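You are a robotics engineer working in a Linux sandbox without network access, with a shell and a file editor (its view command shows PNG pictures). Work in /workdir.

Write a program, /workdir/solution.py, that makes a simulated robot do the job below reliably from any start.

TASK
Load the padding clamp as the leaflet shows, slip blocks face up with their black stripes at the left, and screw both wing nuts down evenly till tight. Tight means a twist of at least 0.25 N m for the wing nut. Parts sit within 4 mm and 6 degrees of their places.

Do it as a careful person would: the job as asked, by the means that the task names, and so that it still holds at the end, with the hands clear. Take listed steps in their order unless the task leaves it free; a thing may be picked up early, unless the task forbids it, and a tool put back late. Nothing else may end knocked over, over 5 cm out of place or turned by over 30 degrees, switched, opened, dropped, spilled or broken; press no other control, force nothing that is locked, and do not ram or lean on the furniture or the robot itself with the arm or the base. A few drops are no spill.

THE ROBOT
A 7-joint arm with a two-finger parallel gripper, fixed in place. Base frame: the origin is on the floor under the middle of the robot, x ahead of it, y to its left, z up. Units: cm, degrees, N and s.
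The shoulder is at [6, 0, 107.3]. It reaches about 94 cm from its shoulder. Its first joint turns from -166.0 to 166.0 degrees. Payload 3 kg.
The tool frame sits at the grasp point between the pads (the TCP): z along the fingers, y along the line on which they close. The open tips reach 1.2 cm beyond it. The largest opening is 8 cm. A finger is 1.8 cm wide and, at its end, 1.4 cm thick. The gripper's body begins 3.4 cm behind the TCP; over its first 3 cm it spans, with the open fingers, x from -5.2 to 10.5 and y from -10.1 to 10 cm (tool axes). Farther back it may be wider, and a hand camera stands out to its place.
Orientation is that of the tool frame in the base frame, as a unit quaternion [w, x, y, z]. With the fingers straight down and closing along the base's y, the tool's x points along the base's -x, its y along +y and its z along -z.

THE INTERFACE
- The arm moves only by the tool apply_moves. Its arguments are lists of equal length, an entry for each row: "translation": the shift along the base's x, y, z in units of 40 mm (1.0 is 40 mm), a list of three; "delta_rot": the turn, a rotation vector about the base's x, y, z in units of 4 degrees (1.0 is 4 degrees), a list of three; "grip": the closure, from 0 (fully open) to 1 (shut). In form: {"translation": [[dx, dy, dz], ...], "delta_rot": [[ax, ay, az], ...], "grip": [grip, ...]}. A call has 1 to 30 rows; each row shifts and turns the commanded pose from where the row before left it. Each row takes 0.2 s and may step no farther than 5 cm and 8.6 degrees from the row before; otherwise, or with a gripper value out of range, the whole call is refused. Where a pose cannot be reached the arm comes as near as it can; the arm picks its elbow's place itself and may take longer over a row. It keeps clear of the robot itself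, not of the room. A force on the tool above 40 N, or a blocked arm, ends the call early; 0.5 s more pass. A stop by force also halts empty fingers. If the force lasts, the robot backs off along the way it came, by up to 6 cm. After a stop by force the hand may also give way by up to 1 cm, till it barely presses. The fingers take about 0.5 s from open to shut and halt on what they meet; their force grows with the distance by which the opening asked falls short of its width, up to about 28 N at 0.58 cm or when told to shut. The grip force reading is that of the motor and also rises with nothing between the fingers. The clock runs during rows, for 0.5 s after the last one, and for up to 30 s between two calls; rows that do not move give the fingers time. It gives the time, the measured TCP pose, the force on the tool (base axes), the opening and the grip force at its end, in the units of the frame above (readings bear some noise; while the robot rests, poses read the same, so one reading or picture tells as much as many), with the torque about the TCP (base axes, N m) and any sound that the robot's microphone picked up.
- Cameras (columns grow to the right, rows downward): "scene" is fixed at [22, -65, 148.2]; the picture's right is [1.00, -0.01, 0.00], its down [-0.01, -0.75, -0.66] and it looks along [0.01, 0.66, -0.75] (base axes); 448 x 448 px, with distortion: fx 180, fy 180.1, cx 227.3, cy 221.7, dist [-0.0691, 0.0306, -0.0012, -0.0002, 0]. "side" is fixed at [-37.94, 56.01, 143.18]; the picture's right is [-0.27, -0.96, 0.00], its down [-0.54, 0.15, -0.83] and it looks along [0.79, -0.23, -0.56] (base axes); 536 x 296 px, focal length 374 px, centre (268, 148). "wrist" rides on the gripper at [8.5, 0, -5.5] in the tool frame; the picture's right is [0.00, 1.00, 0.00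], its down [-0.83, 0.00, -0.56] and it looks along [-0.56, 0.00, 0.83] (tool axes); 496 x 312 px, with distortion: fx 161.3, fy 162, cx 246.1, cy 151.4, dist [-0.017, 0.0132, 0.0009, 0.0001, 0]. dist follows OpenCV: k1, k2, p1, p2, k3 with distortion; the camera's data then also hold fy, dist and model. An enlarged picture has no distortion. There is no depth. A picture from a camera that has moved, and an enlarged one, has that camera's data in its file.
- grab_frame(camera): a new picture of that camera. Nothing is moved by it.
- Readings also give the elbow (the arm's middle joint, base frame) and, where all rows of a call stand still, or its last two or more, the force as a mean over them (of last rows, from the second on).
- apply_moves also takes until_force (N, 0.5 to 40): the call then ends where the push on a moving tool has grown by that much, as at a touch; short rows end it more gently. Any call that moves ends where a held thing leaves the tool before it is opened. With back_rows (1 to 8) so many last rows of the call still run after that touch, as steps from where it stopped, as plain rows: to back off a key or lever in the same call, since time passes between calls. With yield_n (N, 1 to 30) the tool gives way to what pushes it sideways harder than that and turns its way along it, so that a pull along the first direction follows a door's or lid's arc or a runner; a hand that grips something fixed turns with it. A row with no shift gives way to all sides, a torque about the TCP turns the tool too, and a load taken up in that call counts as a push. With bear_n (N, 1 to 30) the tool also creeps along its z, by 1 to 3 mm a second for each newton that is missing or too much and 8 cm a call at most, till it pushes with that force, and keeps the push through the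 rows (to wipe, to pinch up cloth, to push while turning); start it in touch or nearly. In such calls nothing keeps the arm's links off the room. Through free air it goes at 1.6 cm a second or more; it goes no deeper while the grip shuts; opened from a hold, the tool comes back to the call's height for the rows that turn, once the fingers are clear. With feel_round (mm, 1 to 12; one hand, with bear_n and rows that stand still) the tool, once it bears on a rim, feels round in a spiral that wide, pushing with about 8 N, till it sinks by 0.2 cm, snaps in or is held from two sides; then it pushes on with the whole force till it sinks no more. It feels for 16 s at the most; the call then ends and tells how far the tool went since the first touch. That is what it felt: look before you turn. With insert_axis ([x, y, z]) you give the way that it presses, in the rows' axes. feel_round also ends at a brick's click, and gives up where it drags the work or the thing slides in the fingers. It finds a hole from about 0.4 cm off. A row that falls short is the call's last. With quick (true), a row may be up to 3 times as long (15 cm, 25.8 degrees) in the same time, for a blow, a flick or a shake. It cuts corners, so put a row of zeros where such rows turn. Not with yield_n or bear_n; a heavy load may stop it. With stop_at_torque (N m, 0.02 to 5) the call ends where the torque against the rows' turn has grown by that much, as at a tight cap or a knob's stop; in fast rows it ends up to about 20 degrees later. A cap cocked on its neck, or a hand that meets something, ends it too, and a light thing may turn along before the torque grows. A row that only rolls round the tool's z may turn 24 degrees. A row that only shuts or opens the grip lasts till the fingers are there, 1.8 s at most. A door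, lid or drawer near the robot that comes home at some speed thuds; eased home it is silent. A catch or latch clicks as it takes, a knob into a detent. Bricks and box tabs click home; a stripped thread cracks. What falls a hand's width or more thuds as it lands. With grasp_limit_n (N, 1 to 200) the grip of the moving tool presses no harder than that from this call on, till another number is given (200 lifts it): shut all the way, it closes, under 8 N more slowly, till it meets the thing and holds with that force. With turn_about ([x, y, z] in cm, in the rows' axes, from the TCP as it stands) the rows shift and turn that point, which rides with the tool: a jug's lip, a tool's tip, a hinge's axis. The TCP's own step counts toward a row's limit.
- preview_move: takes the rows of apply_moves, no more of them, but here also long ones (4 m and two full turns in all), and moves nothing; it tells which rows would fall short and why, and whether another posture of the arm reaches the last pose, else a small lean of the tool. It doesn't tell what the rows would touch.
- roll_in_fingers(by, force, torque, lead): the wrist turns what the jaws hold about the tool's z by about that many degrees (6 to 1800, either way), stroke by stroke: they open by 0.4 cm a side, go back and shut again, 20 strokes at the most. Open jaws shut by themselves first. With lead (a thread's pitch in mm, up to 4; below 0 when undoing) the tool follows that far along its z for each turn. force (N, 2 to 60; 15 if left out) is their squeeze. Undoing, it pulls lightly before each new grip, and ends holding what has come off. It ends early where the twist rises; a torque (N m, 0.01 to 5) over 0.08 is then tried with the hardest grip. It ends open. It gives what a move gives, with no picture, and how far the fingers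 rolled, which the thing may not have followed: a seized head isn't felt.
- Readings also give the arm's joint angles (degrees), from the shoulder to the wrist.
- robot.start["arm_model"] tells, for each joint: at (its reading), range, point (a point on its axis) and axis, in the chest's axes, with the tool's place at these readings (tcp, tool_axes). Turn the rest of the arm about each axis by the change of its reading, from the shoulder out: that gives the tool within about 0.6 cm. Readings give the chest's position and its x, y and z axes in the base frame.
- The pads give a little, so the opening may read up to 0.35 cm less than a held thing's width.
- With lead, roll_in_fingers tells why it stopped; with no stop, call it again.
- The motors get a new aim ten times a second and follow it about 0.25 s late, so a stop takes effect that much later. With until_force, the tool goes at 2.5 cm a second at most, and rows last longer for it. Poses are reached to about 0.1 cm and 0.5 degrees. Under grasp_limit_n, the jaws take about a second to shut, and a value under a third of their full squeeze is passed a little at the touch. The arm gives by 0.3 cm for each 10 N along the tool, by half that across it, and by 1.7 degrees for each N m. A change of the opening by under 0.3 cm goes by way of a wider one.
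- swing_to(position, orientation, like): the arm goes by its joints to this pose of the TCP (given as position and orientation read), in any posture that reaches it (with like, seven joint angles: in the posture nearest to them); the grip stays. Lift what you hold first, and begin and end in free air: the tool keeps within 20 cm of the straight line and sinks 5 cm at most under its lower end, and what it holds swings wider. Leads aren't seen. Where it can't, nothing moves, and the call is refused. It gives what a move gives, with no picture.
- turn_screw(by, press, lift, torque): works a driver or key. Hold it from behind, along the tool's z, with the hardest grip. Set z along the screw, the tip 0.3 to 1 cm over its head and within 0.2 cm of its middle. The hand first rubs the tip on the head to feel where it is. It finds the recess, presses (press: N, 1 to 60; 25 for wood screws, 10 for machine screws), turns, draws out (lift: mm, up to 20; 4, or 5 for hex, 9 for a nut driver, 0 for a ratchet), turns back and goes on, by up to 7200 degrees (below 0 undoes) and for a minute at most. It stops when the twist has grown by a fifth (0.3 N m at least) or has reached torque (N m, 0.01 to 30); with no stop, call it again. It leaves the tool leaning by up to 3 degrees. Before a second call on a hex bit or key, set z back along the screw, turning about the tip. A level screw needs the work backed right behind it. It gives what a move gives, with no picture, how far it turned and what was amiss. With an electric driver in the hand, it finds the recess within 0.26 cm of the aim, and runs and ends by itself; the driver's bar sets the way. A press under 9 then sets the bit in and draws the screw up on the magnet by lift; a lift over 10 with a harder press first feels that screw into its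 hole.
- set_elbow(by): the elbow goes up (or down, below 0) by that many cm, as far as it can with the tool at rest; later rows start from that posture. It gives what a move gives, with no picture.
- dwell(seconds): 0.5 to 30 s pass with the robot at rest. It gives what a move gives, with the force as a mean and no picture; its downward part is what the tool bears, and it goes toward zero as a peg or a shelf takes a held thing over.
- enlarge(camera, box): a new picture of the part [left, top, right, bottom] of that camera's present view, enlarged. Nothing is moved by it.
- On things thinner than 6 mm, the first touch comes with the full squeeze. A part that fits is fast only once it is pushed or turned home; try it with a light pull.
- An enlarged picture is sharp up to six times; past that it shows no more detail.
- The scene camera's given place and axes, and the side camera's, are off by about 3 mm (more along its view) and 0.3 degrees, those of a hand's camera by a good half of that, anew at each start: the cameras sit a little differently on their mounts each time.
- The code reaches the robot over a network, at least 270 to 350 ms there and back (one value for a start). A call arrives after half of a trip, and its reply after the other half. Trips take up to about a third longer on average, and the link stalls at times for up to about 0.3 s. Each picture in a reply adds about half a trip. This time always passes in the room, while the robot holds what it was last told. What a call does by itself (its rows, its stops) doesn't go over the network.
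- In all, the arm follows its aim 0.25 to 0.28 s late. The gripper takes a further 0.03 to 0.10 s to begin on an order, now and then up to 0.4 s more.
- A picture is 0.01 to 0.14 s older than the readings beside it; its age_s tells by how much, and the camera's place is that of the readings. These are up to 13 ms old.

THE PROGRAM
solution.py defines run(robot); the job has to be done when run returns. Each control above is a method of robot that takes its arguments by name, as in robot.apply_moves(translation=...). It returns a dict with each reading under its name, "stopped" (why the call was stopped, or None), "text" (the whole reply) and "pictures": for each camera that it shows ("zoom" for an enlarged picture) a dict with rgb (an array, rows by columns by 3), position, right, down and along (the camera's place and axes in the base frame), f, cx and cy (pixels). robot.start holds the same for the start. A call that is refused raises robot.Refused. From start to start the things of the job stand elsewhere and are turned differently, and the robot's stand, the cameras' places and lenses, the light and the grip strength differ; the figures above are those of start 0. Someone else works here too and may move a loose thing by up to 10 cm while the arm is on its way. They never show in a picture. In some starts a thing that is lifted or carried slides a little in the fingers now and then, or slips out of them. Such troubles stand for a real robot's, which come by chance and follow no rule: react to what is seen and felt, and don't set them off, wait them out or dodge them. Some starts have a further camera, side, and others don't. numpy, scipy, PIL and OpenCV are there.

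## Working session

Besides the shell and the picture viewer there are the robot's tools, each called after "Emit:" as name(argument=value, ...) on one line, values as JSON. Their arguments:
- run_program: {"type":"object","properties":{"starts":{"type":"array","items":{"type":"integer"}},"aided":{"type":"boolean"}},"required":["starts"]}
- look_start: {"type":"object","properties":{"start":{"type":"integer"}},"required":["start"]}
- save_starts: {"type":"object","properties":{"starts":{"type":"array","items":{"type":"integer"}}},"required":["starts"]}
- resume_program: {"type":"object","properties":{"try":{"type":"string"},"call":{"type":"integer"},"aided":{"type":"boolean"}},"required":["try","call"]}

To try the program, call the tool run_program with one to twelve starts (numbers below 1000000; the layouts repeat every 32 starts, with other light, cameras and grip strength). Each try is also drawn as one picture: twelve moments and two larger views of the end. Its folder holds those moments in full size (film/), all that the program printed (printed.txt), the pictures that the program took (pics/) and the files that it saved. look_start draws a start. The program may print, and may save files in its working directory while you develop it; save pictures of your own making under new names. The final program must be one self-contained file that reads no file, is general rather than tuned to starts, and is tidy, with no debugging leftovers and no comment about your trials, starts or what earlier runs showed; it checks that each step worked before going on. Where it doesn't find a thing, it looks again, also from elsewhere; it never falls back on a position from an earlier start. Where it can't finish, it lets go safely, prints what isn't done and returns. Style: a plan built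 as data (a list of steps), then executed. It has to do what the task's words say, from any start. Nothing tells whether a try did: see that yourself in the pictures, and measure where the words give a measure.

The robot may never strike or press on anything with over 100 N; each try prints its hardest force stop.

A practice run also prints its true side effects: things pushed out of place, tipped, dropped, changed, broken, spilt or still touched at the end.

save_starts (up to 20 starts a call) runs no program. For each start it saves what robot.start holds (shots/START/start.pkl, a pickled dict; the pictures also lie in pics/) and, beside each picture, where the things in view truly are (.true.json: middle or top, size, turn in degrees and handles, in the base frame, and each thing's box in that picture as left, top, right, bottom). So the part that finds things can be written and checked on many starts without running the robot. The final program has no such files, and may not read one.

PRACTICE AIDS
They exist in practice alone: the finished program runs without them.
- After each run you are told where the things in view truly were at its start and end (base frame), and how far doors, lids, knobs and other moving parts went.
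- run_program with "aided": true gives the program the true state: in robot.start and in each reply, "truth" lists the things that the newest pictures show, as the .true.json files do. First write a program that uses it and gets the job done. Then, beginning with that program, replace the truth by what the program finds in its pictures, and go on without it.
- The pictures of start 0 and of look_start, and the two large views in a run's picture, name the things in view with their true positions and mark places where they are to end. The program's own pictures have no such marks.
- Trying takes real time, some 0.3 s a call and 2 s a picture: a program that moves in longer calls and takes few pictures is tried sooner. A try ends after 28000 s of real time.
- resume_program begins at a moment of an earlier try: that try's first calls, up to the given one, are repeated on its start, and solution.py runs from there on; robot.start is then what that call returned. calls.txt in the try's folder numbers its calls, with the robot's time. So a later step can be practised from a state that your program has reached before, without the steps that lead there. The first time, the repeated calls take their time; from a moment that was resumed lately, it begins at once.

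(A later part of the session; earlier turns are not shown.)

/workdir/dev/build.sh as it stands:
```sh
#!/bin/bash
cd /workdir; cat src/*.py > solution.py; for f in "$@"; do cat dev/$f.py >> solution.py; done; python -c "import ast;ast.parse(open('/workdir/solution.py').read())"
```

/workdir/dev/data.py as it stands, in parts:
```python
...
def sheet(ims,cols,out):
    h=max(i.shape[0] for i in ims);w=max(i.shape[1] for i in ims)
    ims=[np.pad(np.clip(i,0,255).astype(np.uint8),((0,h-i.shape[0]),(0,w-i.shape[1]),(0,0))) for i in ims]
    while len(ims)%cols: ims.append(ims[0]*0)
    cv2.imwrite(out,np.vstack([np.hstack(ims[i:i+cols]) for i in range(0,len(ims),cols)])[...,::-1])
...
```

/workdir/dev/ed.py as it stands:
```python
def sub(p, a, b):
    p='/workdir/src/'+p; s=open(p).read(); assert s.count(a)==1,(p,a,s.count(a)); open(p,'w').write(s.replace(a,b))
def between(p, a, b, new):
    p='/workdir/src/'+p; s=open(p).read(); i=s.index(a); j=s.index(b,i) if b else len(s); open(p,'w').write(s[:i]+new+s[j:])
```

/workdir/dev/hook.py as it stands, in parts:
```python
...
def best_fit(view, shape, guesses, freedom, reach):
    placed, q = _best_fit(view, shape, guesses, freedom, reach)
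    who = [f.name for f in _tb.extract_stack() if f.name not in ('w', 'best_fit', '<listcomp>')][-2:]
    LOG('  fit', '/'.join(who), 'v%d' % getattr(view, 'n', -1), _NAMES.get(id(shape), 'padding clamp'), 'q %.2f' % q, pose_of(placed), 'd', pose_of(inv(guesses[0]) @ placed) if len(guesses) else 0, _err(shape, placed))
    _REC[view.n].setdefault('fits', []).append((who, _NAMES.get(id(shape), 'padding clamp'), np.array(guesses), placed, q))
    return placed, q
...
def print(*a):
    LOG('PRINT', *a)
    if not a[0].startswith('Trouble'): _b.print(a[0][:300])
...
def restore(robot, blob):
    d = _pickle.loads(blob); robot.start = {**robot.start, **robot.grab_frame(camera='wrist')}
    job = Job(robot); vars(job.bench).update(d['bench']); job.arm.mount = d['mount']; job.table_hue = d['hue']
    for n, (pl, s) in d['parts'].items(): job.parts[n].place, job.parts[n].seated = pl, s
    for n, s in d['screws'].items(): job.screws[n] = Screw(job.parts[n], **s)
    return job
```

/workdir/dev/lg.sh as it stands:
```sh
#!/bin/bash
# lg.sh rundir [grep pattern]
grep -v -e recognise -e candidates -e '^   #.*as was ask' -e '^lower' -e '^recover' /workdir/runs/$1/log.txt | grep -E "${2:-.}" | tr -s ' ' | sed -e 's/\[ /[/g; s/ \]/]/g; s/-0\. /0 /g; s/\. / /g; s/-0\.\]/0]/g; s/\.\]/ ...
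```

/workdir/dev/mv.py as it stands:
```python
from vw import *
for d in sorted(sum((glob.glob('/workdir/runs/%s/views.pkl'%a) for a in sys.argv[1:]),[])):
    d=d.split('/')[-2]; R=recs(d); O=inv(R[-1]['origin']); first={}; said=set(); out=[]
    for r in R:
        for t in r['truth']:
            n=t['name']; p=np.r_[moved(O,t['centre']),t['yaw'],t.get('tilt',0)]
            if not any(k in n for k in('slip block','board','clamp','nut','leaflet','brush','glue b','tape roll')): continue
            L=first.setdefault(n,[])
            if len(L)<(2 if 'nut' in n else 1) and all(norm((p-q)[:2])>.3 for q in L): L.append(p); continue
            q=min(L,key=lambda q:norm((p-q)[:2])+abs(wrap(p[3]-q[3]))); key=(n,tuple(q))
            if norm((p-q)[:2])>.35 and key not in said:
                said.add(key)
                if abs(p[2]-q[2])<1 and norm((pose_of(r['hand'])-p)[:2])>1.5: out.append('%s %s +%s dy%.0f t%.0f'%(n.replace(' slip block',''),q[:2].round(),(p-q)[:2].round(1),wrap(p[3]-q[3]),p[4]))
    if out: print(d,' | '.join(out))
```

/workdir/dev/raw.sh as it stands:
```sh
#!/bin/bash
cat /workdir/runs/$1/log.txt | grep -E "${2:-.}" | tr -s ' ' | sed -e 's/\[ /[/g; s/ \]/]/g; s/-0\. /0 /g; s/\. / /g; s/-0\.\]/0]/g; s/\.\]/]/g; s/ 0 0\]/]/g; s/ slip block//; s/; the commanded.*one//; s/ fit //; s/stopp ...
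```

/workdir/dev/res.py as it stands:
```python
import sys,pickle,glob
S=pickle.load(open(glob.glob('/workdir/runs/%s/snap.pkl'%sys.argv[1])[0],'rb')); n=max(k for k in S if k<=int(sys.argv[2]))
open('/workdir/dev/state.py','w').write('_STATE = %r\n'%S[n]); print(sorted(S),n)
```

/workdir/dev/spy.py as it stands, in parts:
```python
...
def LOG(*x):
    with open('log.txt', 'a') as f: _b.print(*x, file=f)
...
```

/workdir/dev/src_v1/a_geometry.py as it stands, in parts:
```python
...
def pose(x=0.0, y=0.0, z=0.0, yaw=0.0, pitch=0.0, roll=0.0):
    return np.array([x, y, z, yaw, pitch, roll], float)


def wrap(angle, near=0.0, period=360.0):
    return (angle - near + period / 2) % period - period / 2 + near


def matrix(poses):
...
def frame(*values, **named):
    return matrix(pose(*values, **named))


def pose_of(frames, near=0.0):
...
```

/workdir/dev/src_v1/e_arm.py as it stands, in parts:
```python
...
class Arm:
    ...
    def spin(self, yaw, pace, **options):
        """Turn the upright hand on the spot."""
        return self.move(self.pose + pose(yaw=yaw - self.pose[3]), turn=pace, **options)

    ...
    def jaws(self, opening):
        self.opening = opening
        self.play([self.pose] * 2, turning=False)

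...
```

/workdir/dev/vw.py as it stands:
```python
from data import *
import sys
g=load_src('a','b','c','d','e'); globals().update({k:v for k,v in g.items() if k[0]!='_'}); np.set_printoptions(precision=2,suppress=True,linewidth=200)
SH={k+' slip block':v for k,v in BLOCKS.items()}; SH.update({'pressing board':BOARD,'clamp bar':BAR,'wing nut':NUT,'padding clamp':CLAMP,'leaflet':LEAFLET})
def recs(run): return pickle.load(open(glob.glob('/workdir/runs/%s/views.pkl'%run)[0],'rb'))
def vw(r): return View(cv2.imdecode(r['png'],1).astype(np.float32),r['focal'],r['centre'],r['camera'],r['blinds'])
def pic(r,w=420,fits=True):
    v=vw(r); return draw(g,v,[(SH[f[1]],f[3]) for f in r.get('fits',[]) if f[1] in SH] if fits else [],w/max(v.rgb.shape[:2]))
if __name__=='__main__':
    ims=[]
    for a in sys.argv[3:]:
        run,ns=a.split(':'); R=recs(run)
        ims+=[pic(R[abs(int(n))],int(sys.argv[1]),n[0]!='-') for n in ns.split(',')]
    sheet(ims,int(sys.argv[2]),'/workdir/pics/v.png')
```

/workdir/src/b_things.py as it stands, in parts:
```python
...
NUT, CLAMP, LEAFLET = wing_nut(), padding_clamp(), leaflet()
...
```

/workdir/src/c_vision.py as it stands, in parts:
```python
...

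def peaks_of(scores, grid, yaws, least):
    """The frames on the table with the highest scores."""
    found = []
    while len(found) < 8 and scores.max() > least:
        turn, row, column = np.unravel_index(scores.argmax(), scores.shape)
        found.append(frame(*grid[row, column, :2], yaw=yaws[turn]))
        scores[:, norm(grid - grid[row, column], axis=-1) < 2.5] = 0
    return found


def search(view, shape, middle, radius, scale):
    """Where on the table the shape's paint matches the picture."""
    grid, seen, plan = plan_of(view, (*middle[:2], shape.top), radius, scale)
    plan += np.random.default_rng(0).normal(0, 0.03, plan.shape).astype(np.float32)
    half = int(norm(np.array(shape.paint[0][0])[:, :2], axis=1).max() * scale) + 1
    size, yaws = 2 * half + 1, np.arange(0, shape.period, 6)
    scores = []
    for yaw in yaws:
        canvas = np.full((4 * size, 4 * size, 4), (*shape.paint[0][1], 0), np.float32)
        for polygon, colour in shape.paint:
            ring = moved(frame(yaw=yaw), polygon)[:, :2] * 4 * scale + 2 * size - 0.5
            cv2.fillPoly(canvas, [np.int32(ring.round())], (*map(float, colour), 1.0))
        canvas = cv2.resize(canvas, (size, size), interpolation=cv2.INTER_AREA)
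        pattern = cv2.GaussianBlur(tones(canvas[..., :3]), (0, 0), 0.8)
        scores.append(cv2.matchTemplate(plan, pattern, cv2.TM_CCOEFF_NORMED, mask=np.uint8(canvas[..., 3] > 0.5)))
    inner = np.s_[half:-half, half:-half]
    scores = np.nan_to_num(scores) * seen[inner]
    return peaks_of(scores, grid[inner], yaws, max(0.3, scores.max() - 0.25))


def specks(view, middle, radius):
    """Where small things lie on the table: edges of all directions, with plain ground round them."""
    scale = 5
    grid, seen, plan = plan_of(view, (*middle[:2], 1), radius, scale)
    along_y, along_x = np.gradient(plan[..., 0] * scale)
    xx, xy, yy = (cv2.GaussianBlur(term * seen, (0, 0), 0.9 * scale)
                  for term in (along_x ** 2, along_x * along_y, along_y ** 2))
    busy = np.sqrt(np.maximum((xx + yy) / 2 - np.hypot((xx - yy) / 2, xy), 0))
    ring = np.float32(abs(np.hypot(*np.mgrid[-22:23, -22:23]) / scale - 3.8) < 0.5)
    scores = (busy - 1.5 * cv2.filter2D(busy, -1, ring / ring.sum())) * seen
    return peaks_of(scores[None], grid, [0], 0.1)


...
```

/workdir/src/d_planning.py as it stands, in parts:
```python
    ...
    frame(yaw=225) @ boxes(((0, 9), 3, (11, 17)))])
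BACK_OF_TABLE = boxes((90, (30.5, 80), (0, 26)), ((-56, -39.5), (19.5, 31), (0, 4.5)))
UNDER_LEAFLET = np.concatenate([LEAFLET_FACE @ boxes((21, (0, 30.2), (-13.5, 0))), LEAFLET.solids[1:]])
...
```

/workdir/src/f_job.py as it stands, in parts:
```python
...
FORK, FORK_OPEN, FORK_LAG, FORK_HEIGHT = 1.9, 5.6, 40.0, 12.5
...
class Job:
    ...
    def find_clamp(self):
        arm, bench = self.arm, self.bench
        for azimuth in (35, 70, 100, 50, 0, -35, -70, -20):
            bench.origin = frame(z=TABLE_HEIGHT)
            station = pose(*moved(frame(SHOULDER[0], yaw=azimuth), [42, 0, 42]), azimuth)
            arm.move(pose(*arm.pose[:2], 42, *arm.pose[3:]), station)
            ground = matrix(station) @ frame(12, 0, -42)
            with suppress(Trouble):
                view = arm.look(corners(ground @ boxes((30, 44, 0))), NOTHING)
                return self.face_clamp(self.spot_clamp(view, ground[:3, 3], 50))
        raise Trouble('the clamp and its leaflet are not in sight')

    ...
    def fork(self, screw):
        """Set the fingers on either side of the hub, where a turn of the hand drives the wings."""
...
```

```bash
cd /workdir/dev; sed -i "s/norm((pose_of(r\['hand'\])-p)\[:2\])/norm(r['hand'][:2,3]-p[:2])/" mv.py; python mv.py '029*' '031*'; python - <<'E'
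from vw import *
ims=[]
for d in sorted(glob.glob('/workdir/runs/031*'))+sorted(glob.glob('/workdir/runs/029*6')): ims.append(pic(recs(d.split('/')[-1])[2],280))
sheet(ims,5,'/workdir/pics/v.png')
E
```

```text
Traceback (most recent call last):
  File "/workdir/dev/mv.py", line 6, in <module>
    n=t['name']; p=np.r_[moved(O,t['centre']),t['yaw'],t.get('tilt',0)]
                                              ~^^^^^^^
KeyError: 'yaw'
```

View /workdir/pics/v.png

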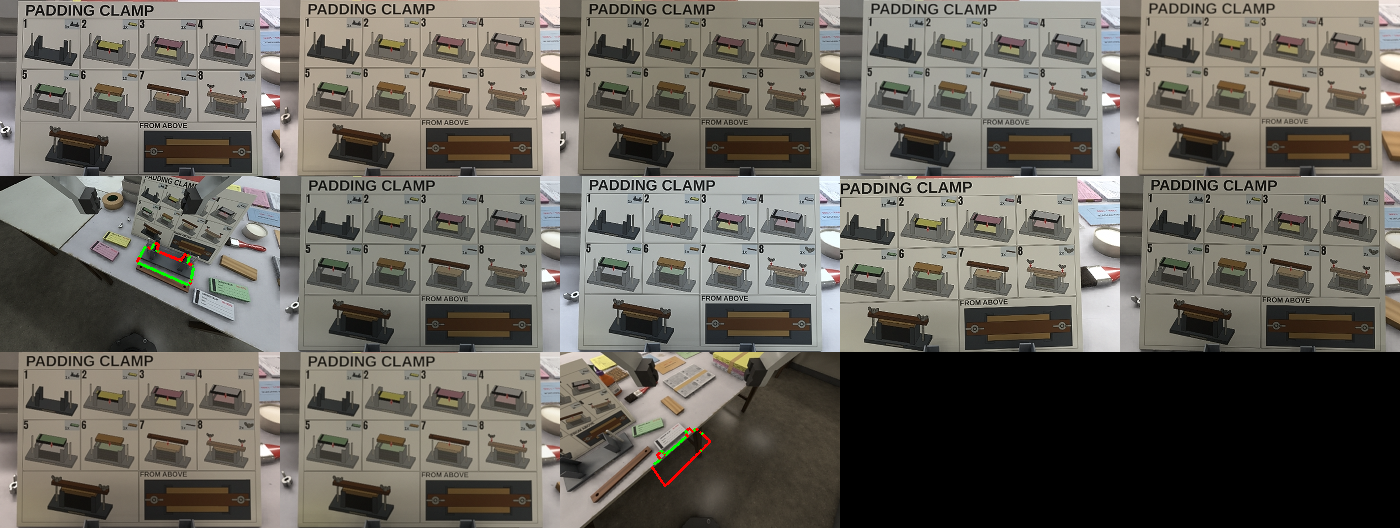

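```bash
cd /workdir/dev; sed -i "s/,t\['yaw'\],t.get/,t.get('yaw',0),t.get/" mv.py; python mv.py '029*' '031*'; python - <<'E'
from vw import *
import time,collections
ON=pose(2,2,0,15); out=[]; P=collections.defaultdict(list)
for d in sorted(glob.glob('/workdir/runs/031*'))+sorted(glob.glob('/workdir/runs/029*')):
    R=recs(d.split('/')[-1]); r=R[0]; v=vw(r); t0=time.time()
    sp=search(v,CLAMP,(r['hand']@frame(12,0,-42))[:3,3],50,1.5)
    p,q=best_fit(v,CLAMP,[s@t for s in sp for t in matrix(CLAMP.twins)],ON,1.5)
    out.append('%d q%.2f e%.1f %.0fs'%(len(sp),q,norm((r['origin']@p-R[-1]['origin'])[:2,3]),time.time()-t0))
    seen=set()
    for r in R[:25]:
        for t in r['truth']:
            p=pose_of(inv(R[-1]['origin'])@frame(*t['centre'],t.get('yaw',0))) if 'centre' in t else None
            if p is not None and t['name'] not in seen and abs(p[0])<70 and -20<p[1]<38: seen.add(t['name']); P[t['name']].append([*p[:3],wrap(p[3],0,180),*t.get('size',[0,0,0])])
print(out)
for n,a in P.items():
    a=np.array(a); print(n,len(a),a[:,:4].min(0).round(),a[:,:4].max(0).round(),a[0,4:])
E
```

```text
029_start3 yellow [-21.  -0.] +[-7.8 -0.8] dy1 t0
029_start6 brown clamp bar [  5. -12.] +[ 6.6 -1.8] dy5 t0
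031_start17 brown clamp bar [ 3. -9.] +[18.6 -2.1] dy0 t0
031_start18 brown clamp bar [  7. -11.] +[14.6  3.4] dy0 t0
031_start22 brown clamp bar [ -1. -11.] +[-21.1  -0.3] dy0 t0
031_start25 brown clamp bar [ 0. -9.] +[21.4  0.6] dy0 t0
031_start27 brown clamp bar [  2. -11.] +[-24.   -0.4] dy0 t0
031_start29 yellow [-25.  -0.] +[-9.1  1. ] dy0 t0 | brown clamp bar [  2. -10.] +[-6.7 -3.7] dy-1 t0
031_start30 plywood pressing board [30. 13.] +[0.6 0.7] dy9 t0
031_start7 yellow [-21.   2.] +[-0.9 -0.2] dy1 t0
['8 q0.82 e0.4 4s', '8 q0.39 e36.3 3s', '8 q0.90 e0.2 3s', '8 q0.85 e0.2 4s', '8 q0.81 e0.3 4s', '8 q0.84 e0.3 4s', '8 q0.87 e0.3 3s', '8 q0.92 e0.1 4s', '8 q0.87 e0.6 3s', '8 q0.93 e0.2 3s', '8 q0.86 e0.5 3s', '8 q0.82 e0.3 3s', '8 q0.86 e0.1 3s', '8 q0.72 e1.0 3s']
yellow slip block 14 [-40.  -3.   1. -16.] [-21.   3.   1.  88.] [14.   5.4  1.6]
pink slip block 14 [-30. -13.   1. -34.] [-19.  -6.   1.  11.] [14.   5.4  1.6]
white slip block 14 [ 18. -12.   1. -25.] [33. -9.  1. 32.] [14.   5.4  1.6]
green slip block 14 [ 21.  -2.   1. -21.] [31.  3.  1. 33.] [14.   5.4  1.6]
plywood pressing board 14 [ 30.   2.   1. -88.] [39. 14.  1. 84.] [14.   5.4  1.6]
brown clamp bar 14 [ -9. -13.   1. -14.] [ 9. -9.  1. 12.] [23.2  2.8  1.4]
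wing nut 14 [-31.   3.   1. -90.] [-25.  19.   1.  81.] [4.2 1.8 2.1]
padding clamp 14 [-0. -0.  6. -0.] [0. 0. 6. 0.] [24.   9.  11.8]
leaflet 14 [-3. 16. 13. -1.] [ 0. 17. 13.  1.] [42.  19.3 26.5]
red wrapped booklet pack 14 [-2. 35. 22. -0.] [-2. 35. 22.  0.] [21.  15.   3.4]
brown tape roll 11 [-47.  26.   2.  -0.] [-47.  26.   2.   0.] [14.  14.   4.2]
square white offcut 11 [-49.  25.  -0.  45.] [-49.  25.   0.  90.] [0. 0. 0.]
white booklet parcel 12 [-31.  37.  22.  -4.] [-31.  37.  22.  -4.] [22.2 12.2  5. ]
black plastic knob 4 [-59.  26.   1.  -0.] [-59.  27.   1.   0.] [1.4 1.4 1.4]
paste brush 3 [32. 25.  1.  8.] [32. 25.  1.  8.] [22.   5.1  1.7]
glue bottle 4 [20. 35.  9. 20.] [20. 35.  9. 20.] [ 6.6  4.2 17.5]
```

```bash
cd /workdir/dev; python - <<'E'
from ed import *
p='c_vision.py'
sub(p,"def peaks_of(scores, grid, yaws, least):","def peaks_of(scores, grid, yaws, least, apart):")
sub(p,"axis=-1) < 2.5] = 0","axis=-1) < apart] = 0")
sub(p,"max(0.3, scores.max() - 0.25))","max(0.3, scores.max() - 0.25), 0.35 * half / scale)")
sub(p,"[0], 0.1)","[0], 0.1, 2.5)")
sub('f_job.py',"(35, 70, 100, 50, 0, -35, -70, -20)","(35, 0, 70, 50, 15, -35, 100, -70)")
sub('d_planning.py',"(19.5, 31), (0, 4.5)","(19, 31), (0, 4.5)")
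E
python - <<'E'
from vw import *
ON=pose(2,2,0,15); out=[]
for d in sorted(glob.glob('/workdir/runs/031*'))+sorted(glob.glob('/workdir/runs/029*')):
    R=recs(d.split('/')[-1]); r=R[0]; v=vw(r)
    sp=search(v,CLAMP,(r['hand']@frame(12,0,-42))[:3,3],50,1.5)
    p,q=best_fit(v,CLAMP,[s@t for s in sp for t in matrix(CLAMP.twins)],ON,1.5)
    e=[norm((r['origin']@s-R[-1]['origin'])[:2,3]) for s in sp]
    out.append('%d/%d(%.1f) q%.2f e%.1f'%(np.argmin(e),len(sp),min(e),q,norm((r['origin']@p-R[-1]['origin'])[:2,3])))
print(out)
E
echo "del PLAN[-2]" > short.py; cd ..; dev/build.sh spy hook
```

```text
['1/8(1.8) q0.82 e0.4', '5/8(1.1) q0.91 e0.1', '0/8(1.5) q0.90 e0.2', '0/8(1.7) q0.85 e0.2', '0/8(1.6) q0.81 e0.3', '2/8(1.3) q0.84 e0.3', '1/8(1.9) q0.87 e0.3', '0/8(1.8) q0.92 e0.1', '0/8(1.0) q0.87 e0.6', '0/8(1.4) q0.93 e0.2', '1/8(0.8) q0.86 e0.5', '0/8(1.6) q0.82 e0.3', '1/8(1.7) q0.86 e0.1', '0/8(2.2) q0.72 e1.0']
```

Emit:
run_program(starts=[17,24], aided=true)

```text
start 17: the program ran to its end; ended at 978 s after 427 calls; force stops 0; side effects: none; picture: runs/037_start17/film.png
truly, at the start (base frame, cm): yellow slip block middle [64.7, 29.8, 76.8], turned -76.0 degrees; pink slip block middle [55.2, 30.6, 76.8], turned -81.0 degrees; white slip block middle [55.6, -19.5, 76.8], turned 73.0 degrees; green slip block middle [65.4, -14.8, 76.8], turned -92.0 degrees; plywood pressing board middle [76.7, -28.9, 76.8], turned 11.0 degrees; brown clamp bar middle [56.3, 4.7, 76.7], turned -96.0 degrees; wing nut middle [76.4, 34.6, 77.0], turned -151.0 degrees; wing nut middle [84.8, 37.2, 77.0], turned 16.0 degrees; padding clamp middle [65.2, 8.0, 81.9], turned -90.0 degrees
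truly, at the end (base frame, cm): yellow slip block middle [65.2, 8.0, 78.3], turned -90.0 degrees; pink slip block middle [65.2, 7.9, 79.9], turned -90.0 degrees; white slip block middle [65.2, 8.1, 81.5], turned -90.0 degrees; green slip block middle [65.3, 7.9, 83.1], turned -90.0 degrees; plywood pressing board middle [65.3, 7.9, 84.7], turned -90.0 degrees; brown clamp bar middle [65.2, 8.0, 86.2], turned 90.0 degrees; wing nut middle [65.2, -1.8, 88.0], turned -7.0 degrees; wing nut middle [65.2, 17.8, 88.0], turned -47.0 degrees; leaflet middle [82.1, 8.0, 89.3], turned -90.0 degrees; padding clamp middle [65.2, 8.0, 81.9], turned -90.0 degrees; red wrapped booklet pack middle [99.8, 10.4, 98.1], turned 90.0 degrees; red wrapped booklet pack middle [100.0, 10.5, 94.7], turned 90.0 degrees
The clamp is loaded and both wing nuts are tight.

start 24: the program ran to its end; ended at 1139 s after 511 calls; force stops 0; side effects: none; picture: runs/037_start24/film.png
truly, at the start (base frame, cm): yellow slip block middle [33.4, 57.4, 76.8], turned -52.0 degrees; pink slip block middle [26.4, 49.8, 76.8], turned -40.0 degrees; white slip block middle [58.6, 17.6, 76.8], turned 110.0 degrees; green slip block middle [66.4, 26.0, 76.8], turned -50.0 degrees; plywood pressing board middle [81.4, 27.8, 76.8], turned 131.0 degrees; brown clamp bar middle [43.2, 32.3, 76.7], turned -45.0 degrees; wing nut middle [46.2, 72.3, 77.0], turned 67.0 degrees; wing nut middle [32.2, 71.3, 77.0], turned -48.0 degrees; padding clamp middle [51.1, 41.2, 81.9], turned -45.0 degrees; leaflet middle [63.0, 53.1, 89.3], turned -45.0 degrees
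truly, at the end (base frame, cm): yellow slip block middle [50.9, 41.1, 78.3], turned -45.0 degrees; pink slip block middle [51.2, 41.2, 79.9], turned -45.0 degrees; white slip block middle [50.9, 41.2, 81.5], turned -45.0 degrees; green slip block middle [51.2, 41.2, 83.1], turned -45.0 degrees; plywood pressing board middle [51.0, 41.2, 84.7], turned -45.0 degrees; brown clamp bar middle [51.0, 41.1, 86.2], turned -45.0 degrees; wing nut middle [44.2, 48.1, 88.0], turned 153.0 degrees; wing nut middle [58.0, 34.2, 88.0], turned -70.0 degrees; leaflet middle [63.0, 53.1, 89.3], turned -45.0 degrees; padding clamp middle [51.1, 41.2, 81.9], turned -45.0 degrees; red wrapped booklet pack middle [73.9, 67.3, 98.1], turned 135.0 degrees; red wrapped booklet pack middle [73.9, 67.5, 94.7], turned 135.0 degrees
The clamp is loaded and both wing nuts are tight.
```

```bash
cd /workdir; for s in 17 24; do dev/lg.sh 037_start$s 'nut|^!|PRINT|^ #|pull_up|^end' | sed 's/ wing nut//; s/\[[-0-9. ]*\] w [0-9.]* j3/j3/'; done
```

```text
! pick #71 the fingers met something above the white
PRINT Trouble: the fingers met something above the white
G right [0 -0.07 1.57 90 -15 0] w4.1 c1.1 False
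hover v57 q 0.83 [-26.48 11.21 0 118.33] d [0.07 0.08 0 179.95] err [0.08 -0.02 0.02] -0.6 tilt 0
G right [0 0 1.38 90] w4.1 c0.4 True
hover v58 q 0.82 [-27.92 6.92 0 -61.53] d [0.05 0.05 0 0.22] err [0.05 0 0.02] -0.4 tilt 0
start_nut/check_clamp v59 padding clamp q 0.86 [0.08 -0.06 0 -0.05] d [0.08 -0.06 0 -0.05] err [0.06 -0.03 0] 0.1 tilt 0
G left [0.04 -2.79 1.93 -15 50 5] w1.8 c4.9 False
hover v60 q 0.81 [-29.18 19.59 0 -74.42] d [0.01 0.03 0 -0.16] err [-0.04 -0.04 0.02] -0.3 tilt 0
G left [0 0 1.38 90] w4.1 c0.4 True
hover v61 q 0.21 [-30.87 6.51 0 94.3] d [0.45 0 0 168.97] err [-0.1 -1.62 0.02] 7.4 tilt 0
hover v61 nut q 0.32 [-31.04 6.78 0 -70.37] d [0.14 -0.1 0 4.31] err [-0.28 -1.35 0.03] -157.3 tilt 0
hover v61 nut q 0.34 [-30.77 6.59 0 -67.28] d [0.39 0.11 0 7.4] err [-0.01 -1.54 0.03] -154.2 tilt 0
! pick #222 the left is no longer where it was
PRINT Trouble: the left is no longer where it was
G left [0 0 1.38 90] w4.1 c0.4 True
hover v66 q 0.78 [-30.81 8.13 0 -93.68] d [0.1 -0.01 0 179.54] err [-0.05 0 0.02] -0.6 tilt 0
start_nut/check_clamp v67 padding clamp q 0.87 [0.03 -0.03 0 0.05] d [0.03 -0.03 0 0.05] err [0 0 1.02] 0.2 tilt 0
stroke #252 t536 j3 -2.5 left turned 450 drag 0.01 False
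stroke #259 t554 j3 -12.2 right turned 450 drag 0.02 False
stroke #264 t566 j3 -10.5 right turned 630 drag 0.03 False
stroke #271 t584 j3 -3.3 left turned 630 drag 0.05 False
stroke #276 t596 j3 -2.3 left turned 811 drag 0.03 False
stroke #283 t614 j3 -11.3 right turned 810 drag -0.03 False
stroke #288 t626 j3 -12.3 right turned 990 drag -0.02 False
stroke #295 t644 j3 -3.3 left turned 991 drag 0.00 False
stroke #300 t655 j3 -3.3 left turned 1171 drag 0.01 False
stroke #307 t673 j3 -12.7 right turned 1170 drag -0.01 False
stroke #312 t685 j3 -10.9 right turned 1350 drag 0.04 False
stroke #319 t703 j3 -3.5 left turned 1351 drag 0.00 False
stroke #324 t714 j3 -3.9 left turned 1531 drag 0.00 False
stroke #331 t732 j3 -12.3 right turned 1530 drag -0.01 False
stroke #336 t744 j3 -12.8 right turned 1709 drag 0.03 False
stroke #343 t762 j3 -3.4 left turned 1711 drag 0.03 False
stroke #348 t774 j3 -4.0 left turned 1891 drag 0.03 False
stroke #355 t792 j3 -12.5 right turned 1889 drag 0.02 False
stroke #362 t815 j3 -12.0 right turned 2069 drag 0.05 False
stroke #371 t845 j3 -4.3 left turned 2071 drag 0.05 False
stroke #378 t870 j3 -4.5 left turned 2251 drag 0.16 False
stroke #387 t903 j3 -12.6 right turned 2249 drag 0.17 False
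pull_up #399 t926 j3 23.3 (0.19, False)
pull_up #406 t938 j3 18.1 (0.23, False)
pull_up #412 t948 j3 14.1 (0.79, True)
stroke #413 t949 j3 14.0 left turned 2317 drag 0.23 True
pull_up #425 t971 j3 16.7 (0.86, True)
stroke #426 t972 j3 16.4 right turned 2259 drag 0.17 True
PRINT The clamp is loaded and boths are tight.
end 427 977.9 cpu 44
! pick #39 the fingers met something above the yellow
PRINT Trouble: the fingers met something above the yellow
G right [0 0 1.38 -180] w1.8 c0.0 True
hover v73 q 0.86 [-34.59 8.01 0 -3.27] d [0.1 0.02 0 -0.12] err [0.08 0.08 0.03] -0.4 tilt 0
start_nut/check_clamp v74 padding clamp q 0.71 [-0.01 -0.07 0 0.04] d [-0.01 -0.07 0 0.04] err [0 -0.12 0] -0.0 tilt 0
G left [1.57 -0.36 2.07 90 -25 5] w4.1 c2.6 False
hover v75 q 0.66 [-25.47 18.47 0 114.39] d [0.12 0.04 0 -177.79] err [0.03 -0.07 0.03] 2.3 tilt 0
G left [0 0 1.38 90] w4.1 c0.4 True
hover v76 q 0.79 [-27.8 7.16 0 143.6] d [0.02 0.16 0 179.04] err [0 0 0.02] -0.5 tilt 0
start_nut/check_clamp v77 padding clamp q 0.82 [-0.03 -0.05 0 -0.03] d [-0.03 -0.05 0 -0.03] err [-0.09 -0.04 1.03] -0.1 tilt 0
stroke #266 t549 j3 21.0 left turned 450 drag 0.05 False
stroke #273 t566 j3 2.3 right turned 420 drag 0.06 False
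stroke #278 t578 j3 1.9 right turned 600 drag 0.03 False
! stroke #278 the hand finds no way
PRINT Trouble: the hand finds no way
stroke #301 t629 j3 4.4 left turned 630 drag -0.02 False
stroke #306 t641 j3 5.2 left turned 810 drag 0.02 False
stroke #313 t659 j3 -14.2 right turned 780 drag 0.03 False
stroke #318 t671 j3 -12.9 right turned 960 drag 0.04 False
! stroke #318 the hand finds no way
PRINT Trouble: the hand finds no way
stroke #341 t722 j3 -14.2 left turned 990 drag 0.03 False
stroke #346 t734 j3 -14.4 left turned 1170 drag 0.09 False
stroke #353 t751 j3 -31.8 right turned 1140 drag 0.00 False
stroke #358 t764 j3 -32.2 right turned 1320 drag 0.06 False
! stroke #358 the hand finds no way
PRINT Trouble: the hand finds no way
stroke #371 t793 j3 -26.5 left turned 1350 drag 0.04 False
stroke #376 t805 j3 -26.6 left turned 1531 drag 0.01 False
stroke #383 t823 j3 -43.0 right turned 1500 drag -0.01 False
stroke #388 t835 j3 -43.7 right turned 1680 drag 0.01 False
! stroke #388 the hand finds no way
PRINT Trouble: the hand finds no way
stroke #411 t886 j3 -42.1 left turned 1711 drag 0.06 False
stroke #416 t898 j3 -42.6 left turned 1891 drag 0.02 False
stroke #423 t916 j3 -56.4 right turned 1860 drag 0.02 False
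stroke #430 t940 j3 -55.6 right turned 2040 drag 0.02 False
! stroke #430 the hand finds no way
PRINT Trouble: the hand finds no way
stroke #445 t981 j3 -50.0 left turned 2071 drag 0.05 False
stroke #452 t1005 j3 -49.2 left turned 2251 drag 0.14 False
stroke #461 t1035 j3 -61.6 right turned 2220 drag 0.17 False
pull_up #475 t1066 j3 -16.3 (0.2, False)
stroke #478 t1078 j3 -26.1 left turned 2322 drag 0.46 False
pull_up #490 t1099 j3 -32.0 (0.25, False)
pull_up #493 t1106 j3 -38.2 (0.76, True)
stroke #494 t1108 j3 -38.4 right turned 2268 drag 0.25 True
pull_up #506 t1130 j3 -26.6 (0.48, False)
pull_up #509 t1134 j3 -26.6 (1.02, True)
stroke #510 t1135 j3 -27.0 left turned 2334 drag 0.48 True
PRINT The clamp is loaded and boths are tight.
end 511 1139.2 cpu 49
```

```bash
cd /workdir; dev/raw.sh 037_start17 | grep -B3 '! pick #71'; dev/raw.sh 037_start17 | grep -A60 '! pick #71' | grep -m2 -e 'hover.*white' -e '^pick'; dev/raw.sh 037_start24 | grep -B3 '! pick #39'; dev/raw.sh 037_start24 | grep -A90 '! pick #39' | grep -m2 -e 'hover.*yellow' -e '^pick';  dev/raw.sh 037_start17 | grep -A4 'v60'; cd dev; python res.py 037_start17 426; cat > x4.py <<'E'
def _run(robot):
    job = restore(robot, _STATE); arm = job.arm
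    for s in job.screws.values():
        job.fork(s); out = []
        arm.spin(arm.pose[3] + 70, 2, stop_at_torque=0.1)
        for k in range(14):
            out.append((round(arm.pose[3] - s.wings), arm.reading['ft_torque'][2])); arm.spin(arm.pose[3] + 2, 2.5)
        LOG('undo', out); arm.jaws(FORK_OPEN)
E
cd ..; dev/build.sh spy hook state x4
```

```text
choose_grasp #67 t140 [0.14 -0.05 13.97 -0.49 12.1 -0.45] w 7.95 j3 -0.3 white [1.45 0 1.54 -180 12 0] w5.4 c0.3 True
hover/confirm v27 white q 0.93 [27.51 -9.72 0 163.38] d [0.08 0.02 0 -0.02] err [0.01 -0.03 0] 0.5 tilt 0
 #71  8: touch [-0.3, -0.7, 0.4]
! pick #71 the fingers met something above the white
hover/confirm v40 white q 0.94 [32.86 -12.46 0 163.37] d [0.01 0.03 0 -0.07] err [-0.04 -0.07 0] -0.5 tilt 0
pick #100 t205 [31.38 -12.01 1.55 -16.63 11.8 -0.07] w 5.4 j3 -2.9 ([0.1, -0.1, 0.3], 33.9)
choose_grasp #35 t75 [-0.01 -5.17 37.55 90.01] w 8.03 j3 13.4 yellow [0.42 0 1.58 -180 16 0] w5.4 c0.2 True
hover/confirm v22 yellow q 0.96 [-23.93 -0.94 0 -7.25] d [0.13 0.04 0 0.06] err [0.04 0.1 0] -0.3 tilt 0
 #39  7: touch [-1.3, -0.5, 0.8]
! pick #39 the fingers met something above the yellow
hover/confirm v40 yellow q 0.96 [-30.34 -3.34 0 -6.28] d [0.05 0.06 0 -0.03] err [0 0.11 0] -0.4 tilt 0
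pick #74 t153 [-29.91 -3.44 1.62 173.79 15.88 0.15] w 5.36 j3 21.3 ([0.9, 0.2, 0.3], 30.1)
hover/confirm v60 wing nut q 0.81 [-29.18 19.59 0 -74.42] d [0.01 0.03 0 -0.16] err [-0.04 -0.04 0.02] -0.3 tilt 0
pick #214 t450 [-31.96 18.72 2.02 270.56 49.98 5.25] w 0.32 j3 6.0 ([-0.6, -0.3, 0.8], 34.1)
 #216  3: touch [-0.2, 0.2, 0.5]
lower #216 t456 [-31.01 6.13 2.03 270.09 49.69 4.26] w 0.32 j3 -1.7 True
put_down #219 t461 [-30.93 6.11 8.01 270.09 49.69 4.26] w 7.95 j3 -0.7 ([-0.3, 0.4, -0.2], 0.1)
[0, 4, 14, 31, 49, 67, 112, 131, 149, 180, 207, 247, 426] 426
```

Emit:
resume_program(try="037_start17", call=426)

```text
start 17: the program ran to its end; ended at 1003 s after 21 calls; force stops 0; side effects: none; picture: runs/038_start17/film.png
truly, at the start (base frame, cm): yellow slip block middle [64.7, 29.8, 76.8], turned -76.0 degrees; pink slip block middle [55.2, 30.6, 76.8], turned -81.0 degrees; white slip block middle [55.6, -19.5, 76.8], turned 73.0 degrees; green slip block middle [65.4, -14.8, 76.8], turned -92.0 degrees; plywood pressing board middle [76.7, -28.9, 76.8], turned 11.0 degrees; brown clamp bar middle [56.3, 4.7, 76.7], turned -96.0 degrees; wing nut middle [76.4, 34.6, 77.0], turned -151.0 degrees; wing nut middle [84.8, 37.2, 77.0], turned 16.0 degrees; padding clamp middle [65.2, 8.0, 81.9], turned -90.0 degrees
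truly, at the end (base frame, cm): yellow slip block middle [65.2, 8.0, 78.3], turned -90.0 degrees; pink slip block middle [65.2, 7.9, 79.9], turned -90.0 degrees; white slip block middle [65.2, 8.1, 81.5], turned -90.0 degrees; green slip block middle [65.3, 7.9, 83.1], turned -90.0 degrees; plywood pressing board middle [65.3, 7.9, 84.7], turned -90.0 degrees; brown clamp bar middle [65.2, 8.0, 86.2], turned 90.0 degrees; wing nut middle [65.2, -1.8, 88.0], turned 21.0 degrees; padding clamp middle [65.2, 8.0, 81.9], turned -90.0 degrees; leaflet middle [82.1, 8.0, 89.3], turned -90.0 degrees; paste brush middle [90.0, -24.0, 76.8], turned 98.0 degrees; red wrapped booklet pack middle [99.7, 10.6, 91.3], turned 88.0 degrees; glue bottle middle [100.0, -12.0, 84.7], turned 110.0 degrees; red wrapped booklet pack middle [99.8, 10.9, 87.9], turned 90.0 degrees; red wrapped booklet pack middle [99.8, 10.7, 84.5], turned 87.0 degrees; red wrapped booklet pack middle [100.0, 10.5, 94.7], turned 90.0 degrees; red wrapped booklet pack middle [99.9, 10.6, 81.1], turned 87.0 degrees
CRASH
```

```bash
cd /workdir; cat runs/038*/log.txt
```

```text
   #6 stopped in row 13: the torque grew by the amount asked; the commanded   [-0.3, 0.8, 0.6]
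undo [(44, -0.16), (45, -0.22), (47, -0.24), (49, -0.27), (52, -0.2), (54, -0.2), (55, -0.22), (57, -0.18), (59, -0.21), (62, -0.2), (63, -0.17), (65, -0.24), (67, -0.19), (69, -0.21)]
Traceback (most recent call last):
  File "solution.py", line 1337, in run
    try: _run(r)
         ~~~~^^^
  File "solution.py", line 1362, in _run
    job.fork(s); out = []
    ~~~~~~~~^^^
  File "solution.py", line 1172, in fork
    self.mind_elbow(60)
    ~~~~~~~~~~~~~~~^^^^
  File "solution.py", line 881, in mind_elbow
    self.withdraw()
    ~~~~~~~~~~~~~^^
  File "solution.py", line 1233, in withdraw
    self.go(viewpoint(HOME, 46))
    ~~~~~~~^^^^^^^^^^^^^^^^^^^^^
  File "solution.py", line 877, in go
    self.arm.move(*self.route(goal))
                   ~~~~~~~~~~^^^^^^
  File "solution.py", line 874, in route
    return self.bench.route(self.arm.pose, goal, solids)
           ~~~~~~~~~~~~~~~~^^^^^^^^^^^^^^^^^^^^^^^^^^^^^
  File "solution.py", line 675, in route
    raise Trouble('the hand finds no way')
<run_path>.Trouble: the hand finds no way

PRINT CRASH   ~~~~~~~~~~^^^^^^
  File "solution.py", line 874, in route
    return self.bench.route(self.arm.pose, goal, solids)
           ~~~~~~~~~~~~~~~~^^^^^^^^^^^^^^^^^^^^^^^^^^^^^
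  File "solution.py", line 675, in route
    raise Trouble('the hand finds no way')
<run_path>.Trouble: the hand finds no way

end 21 1003.1 cpu 0
```

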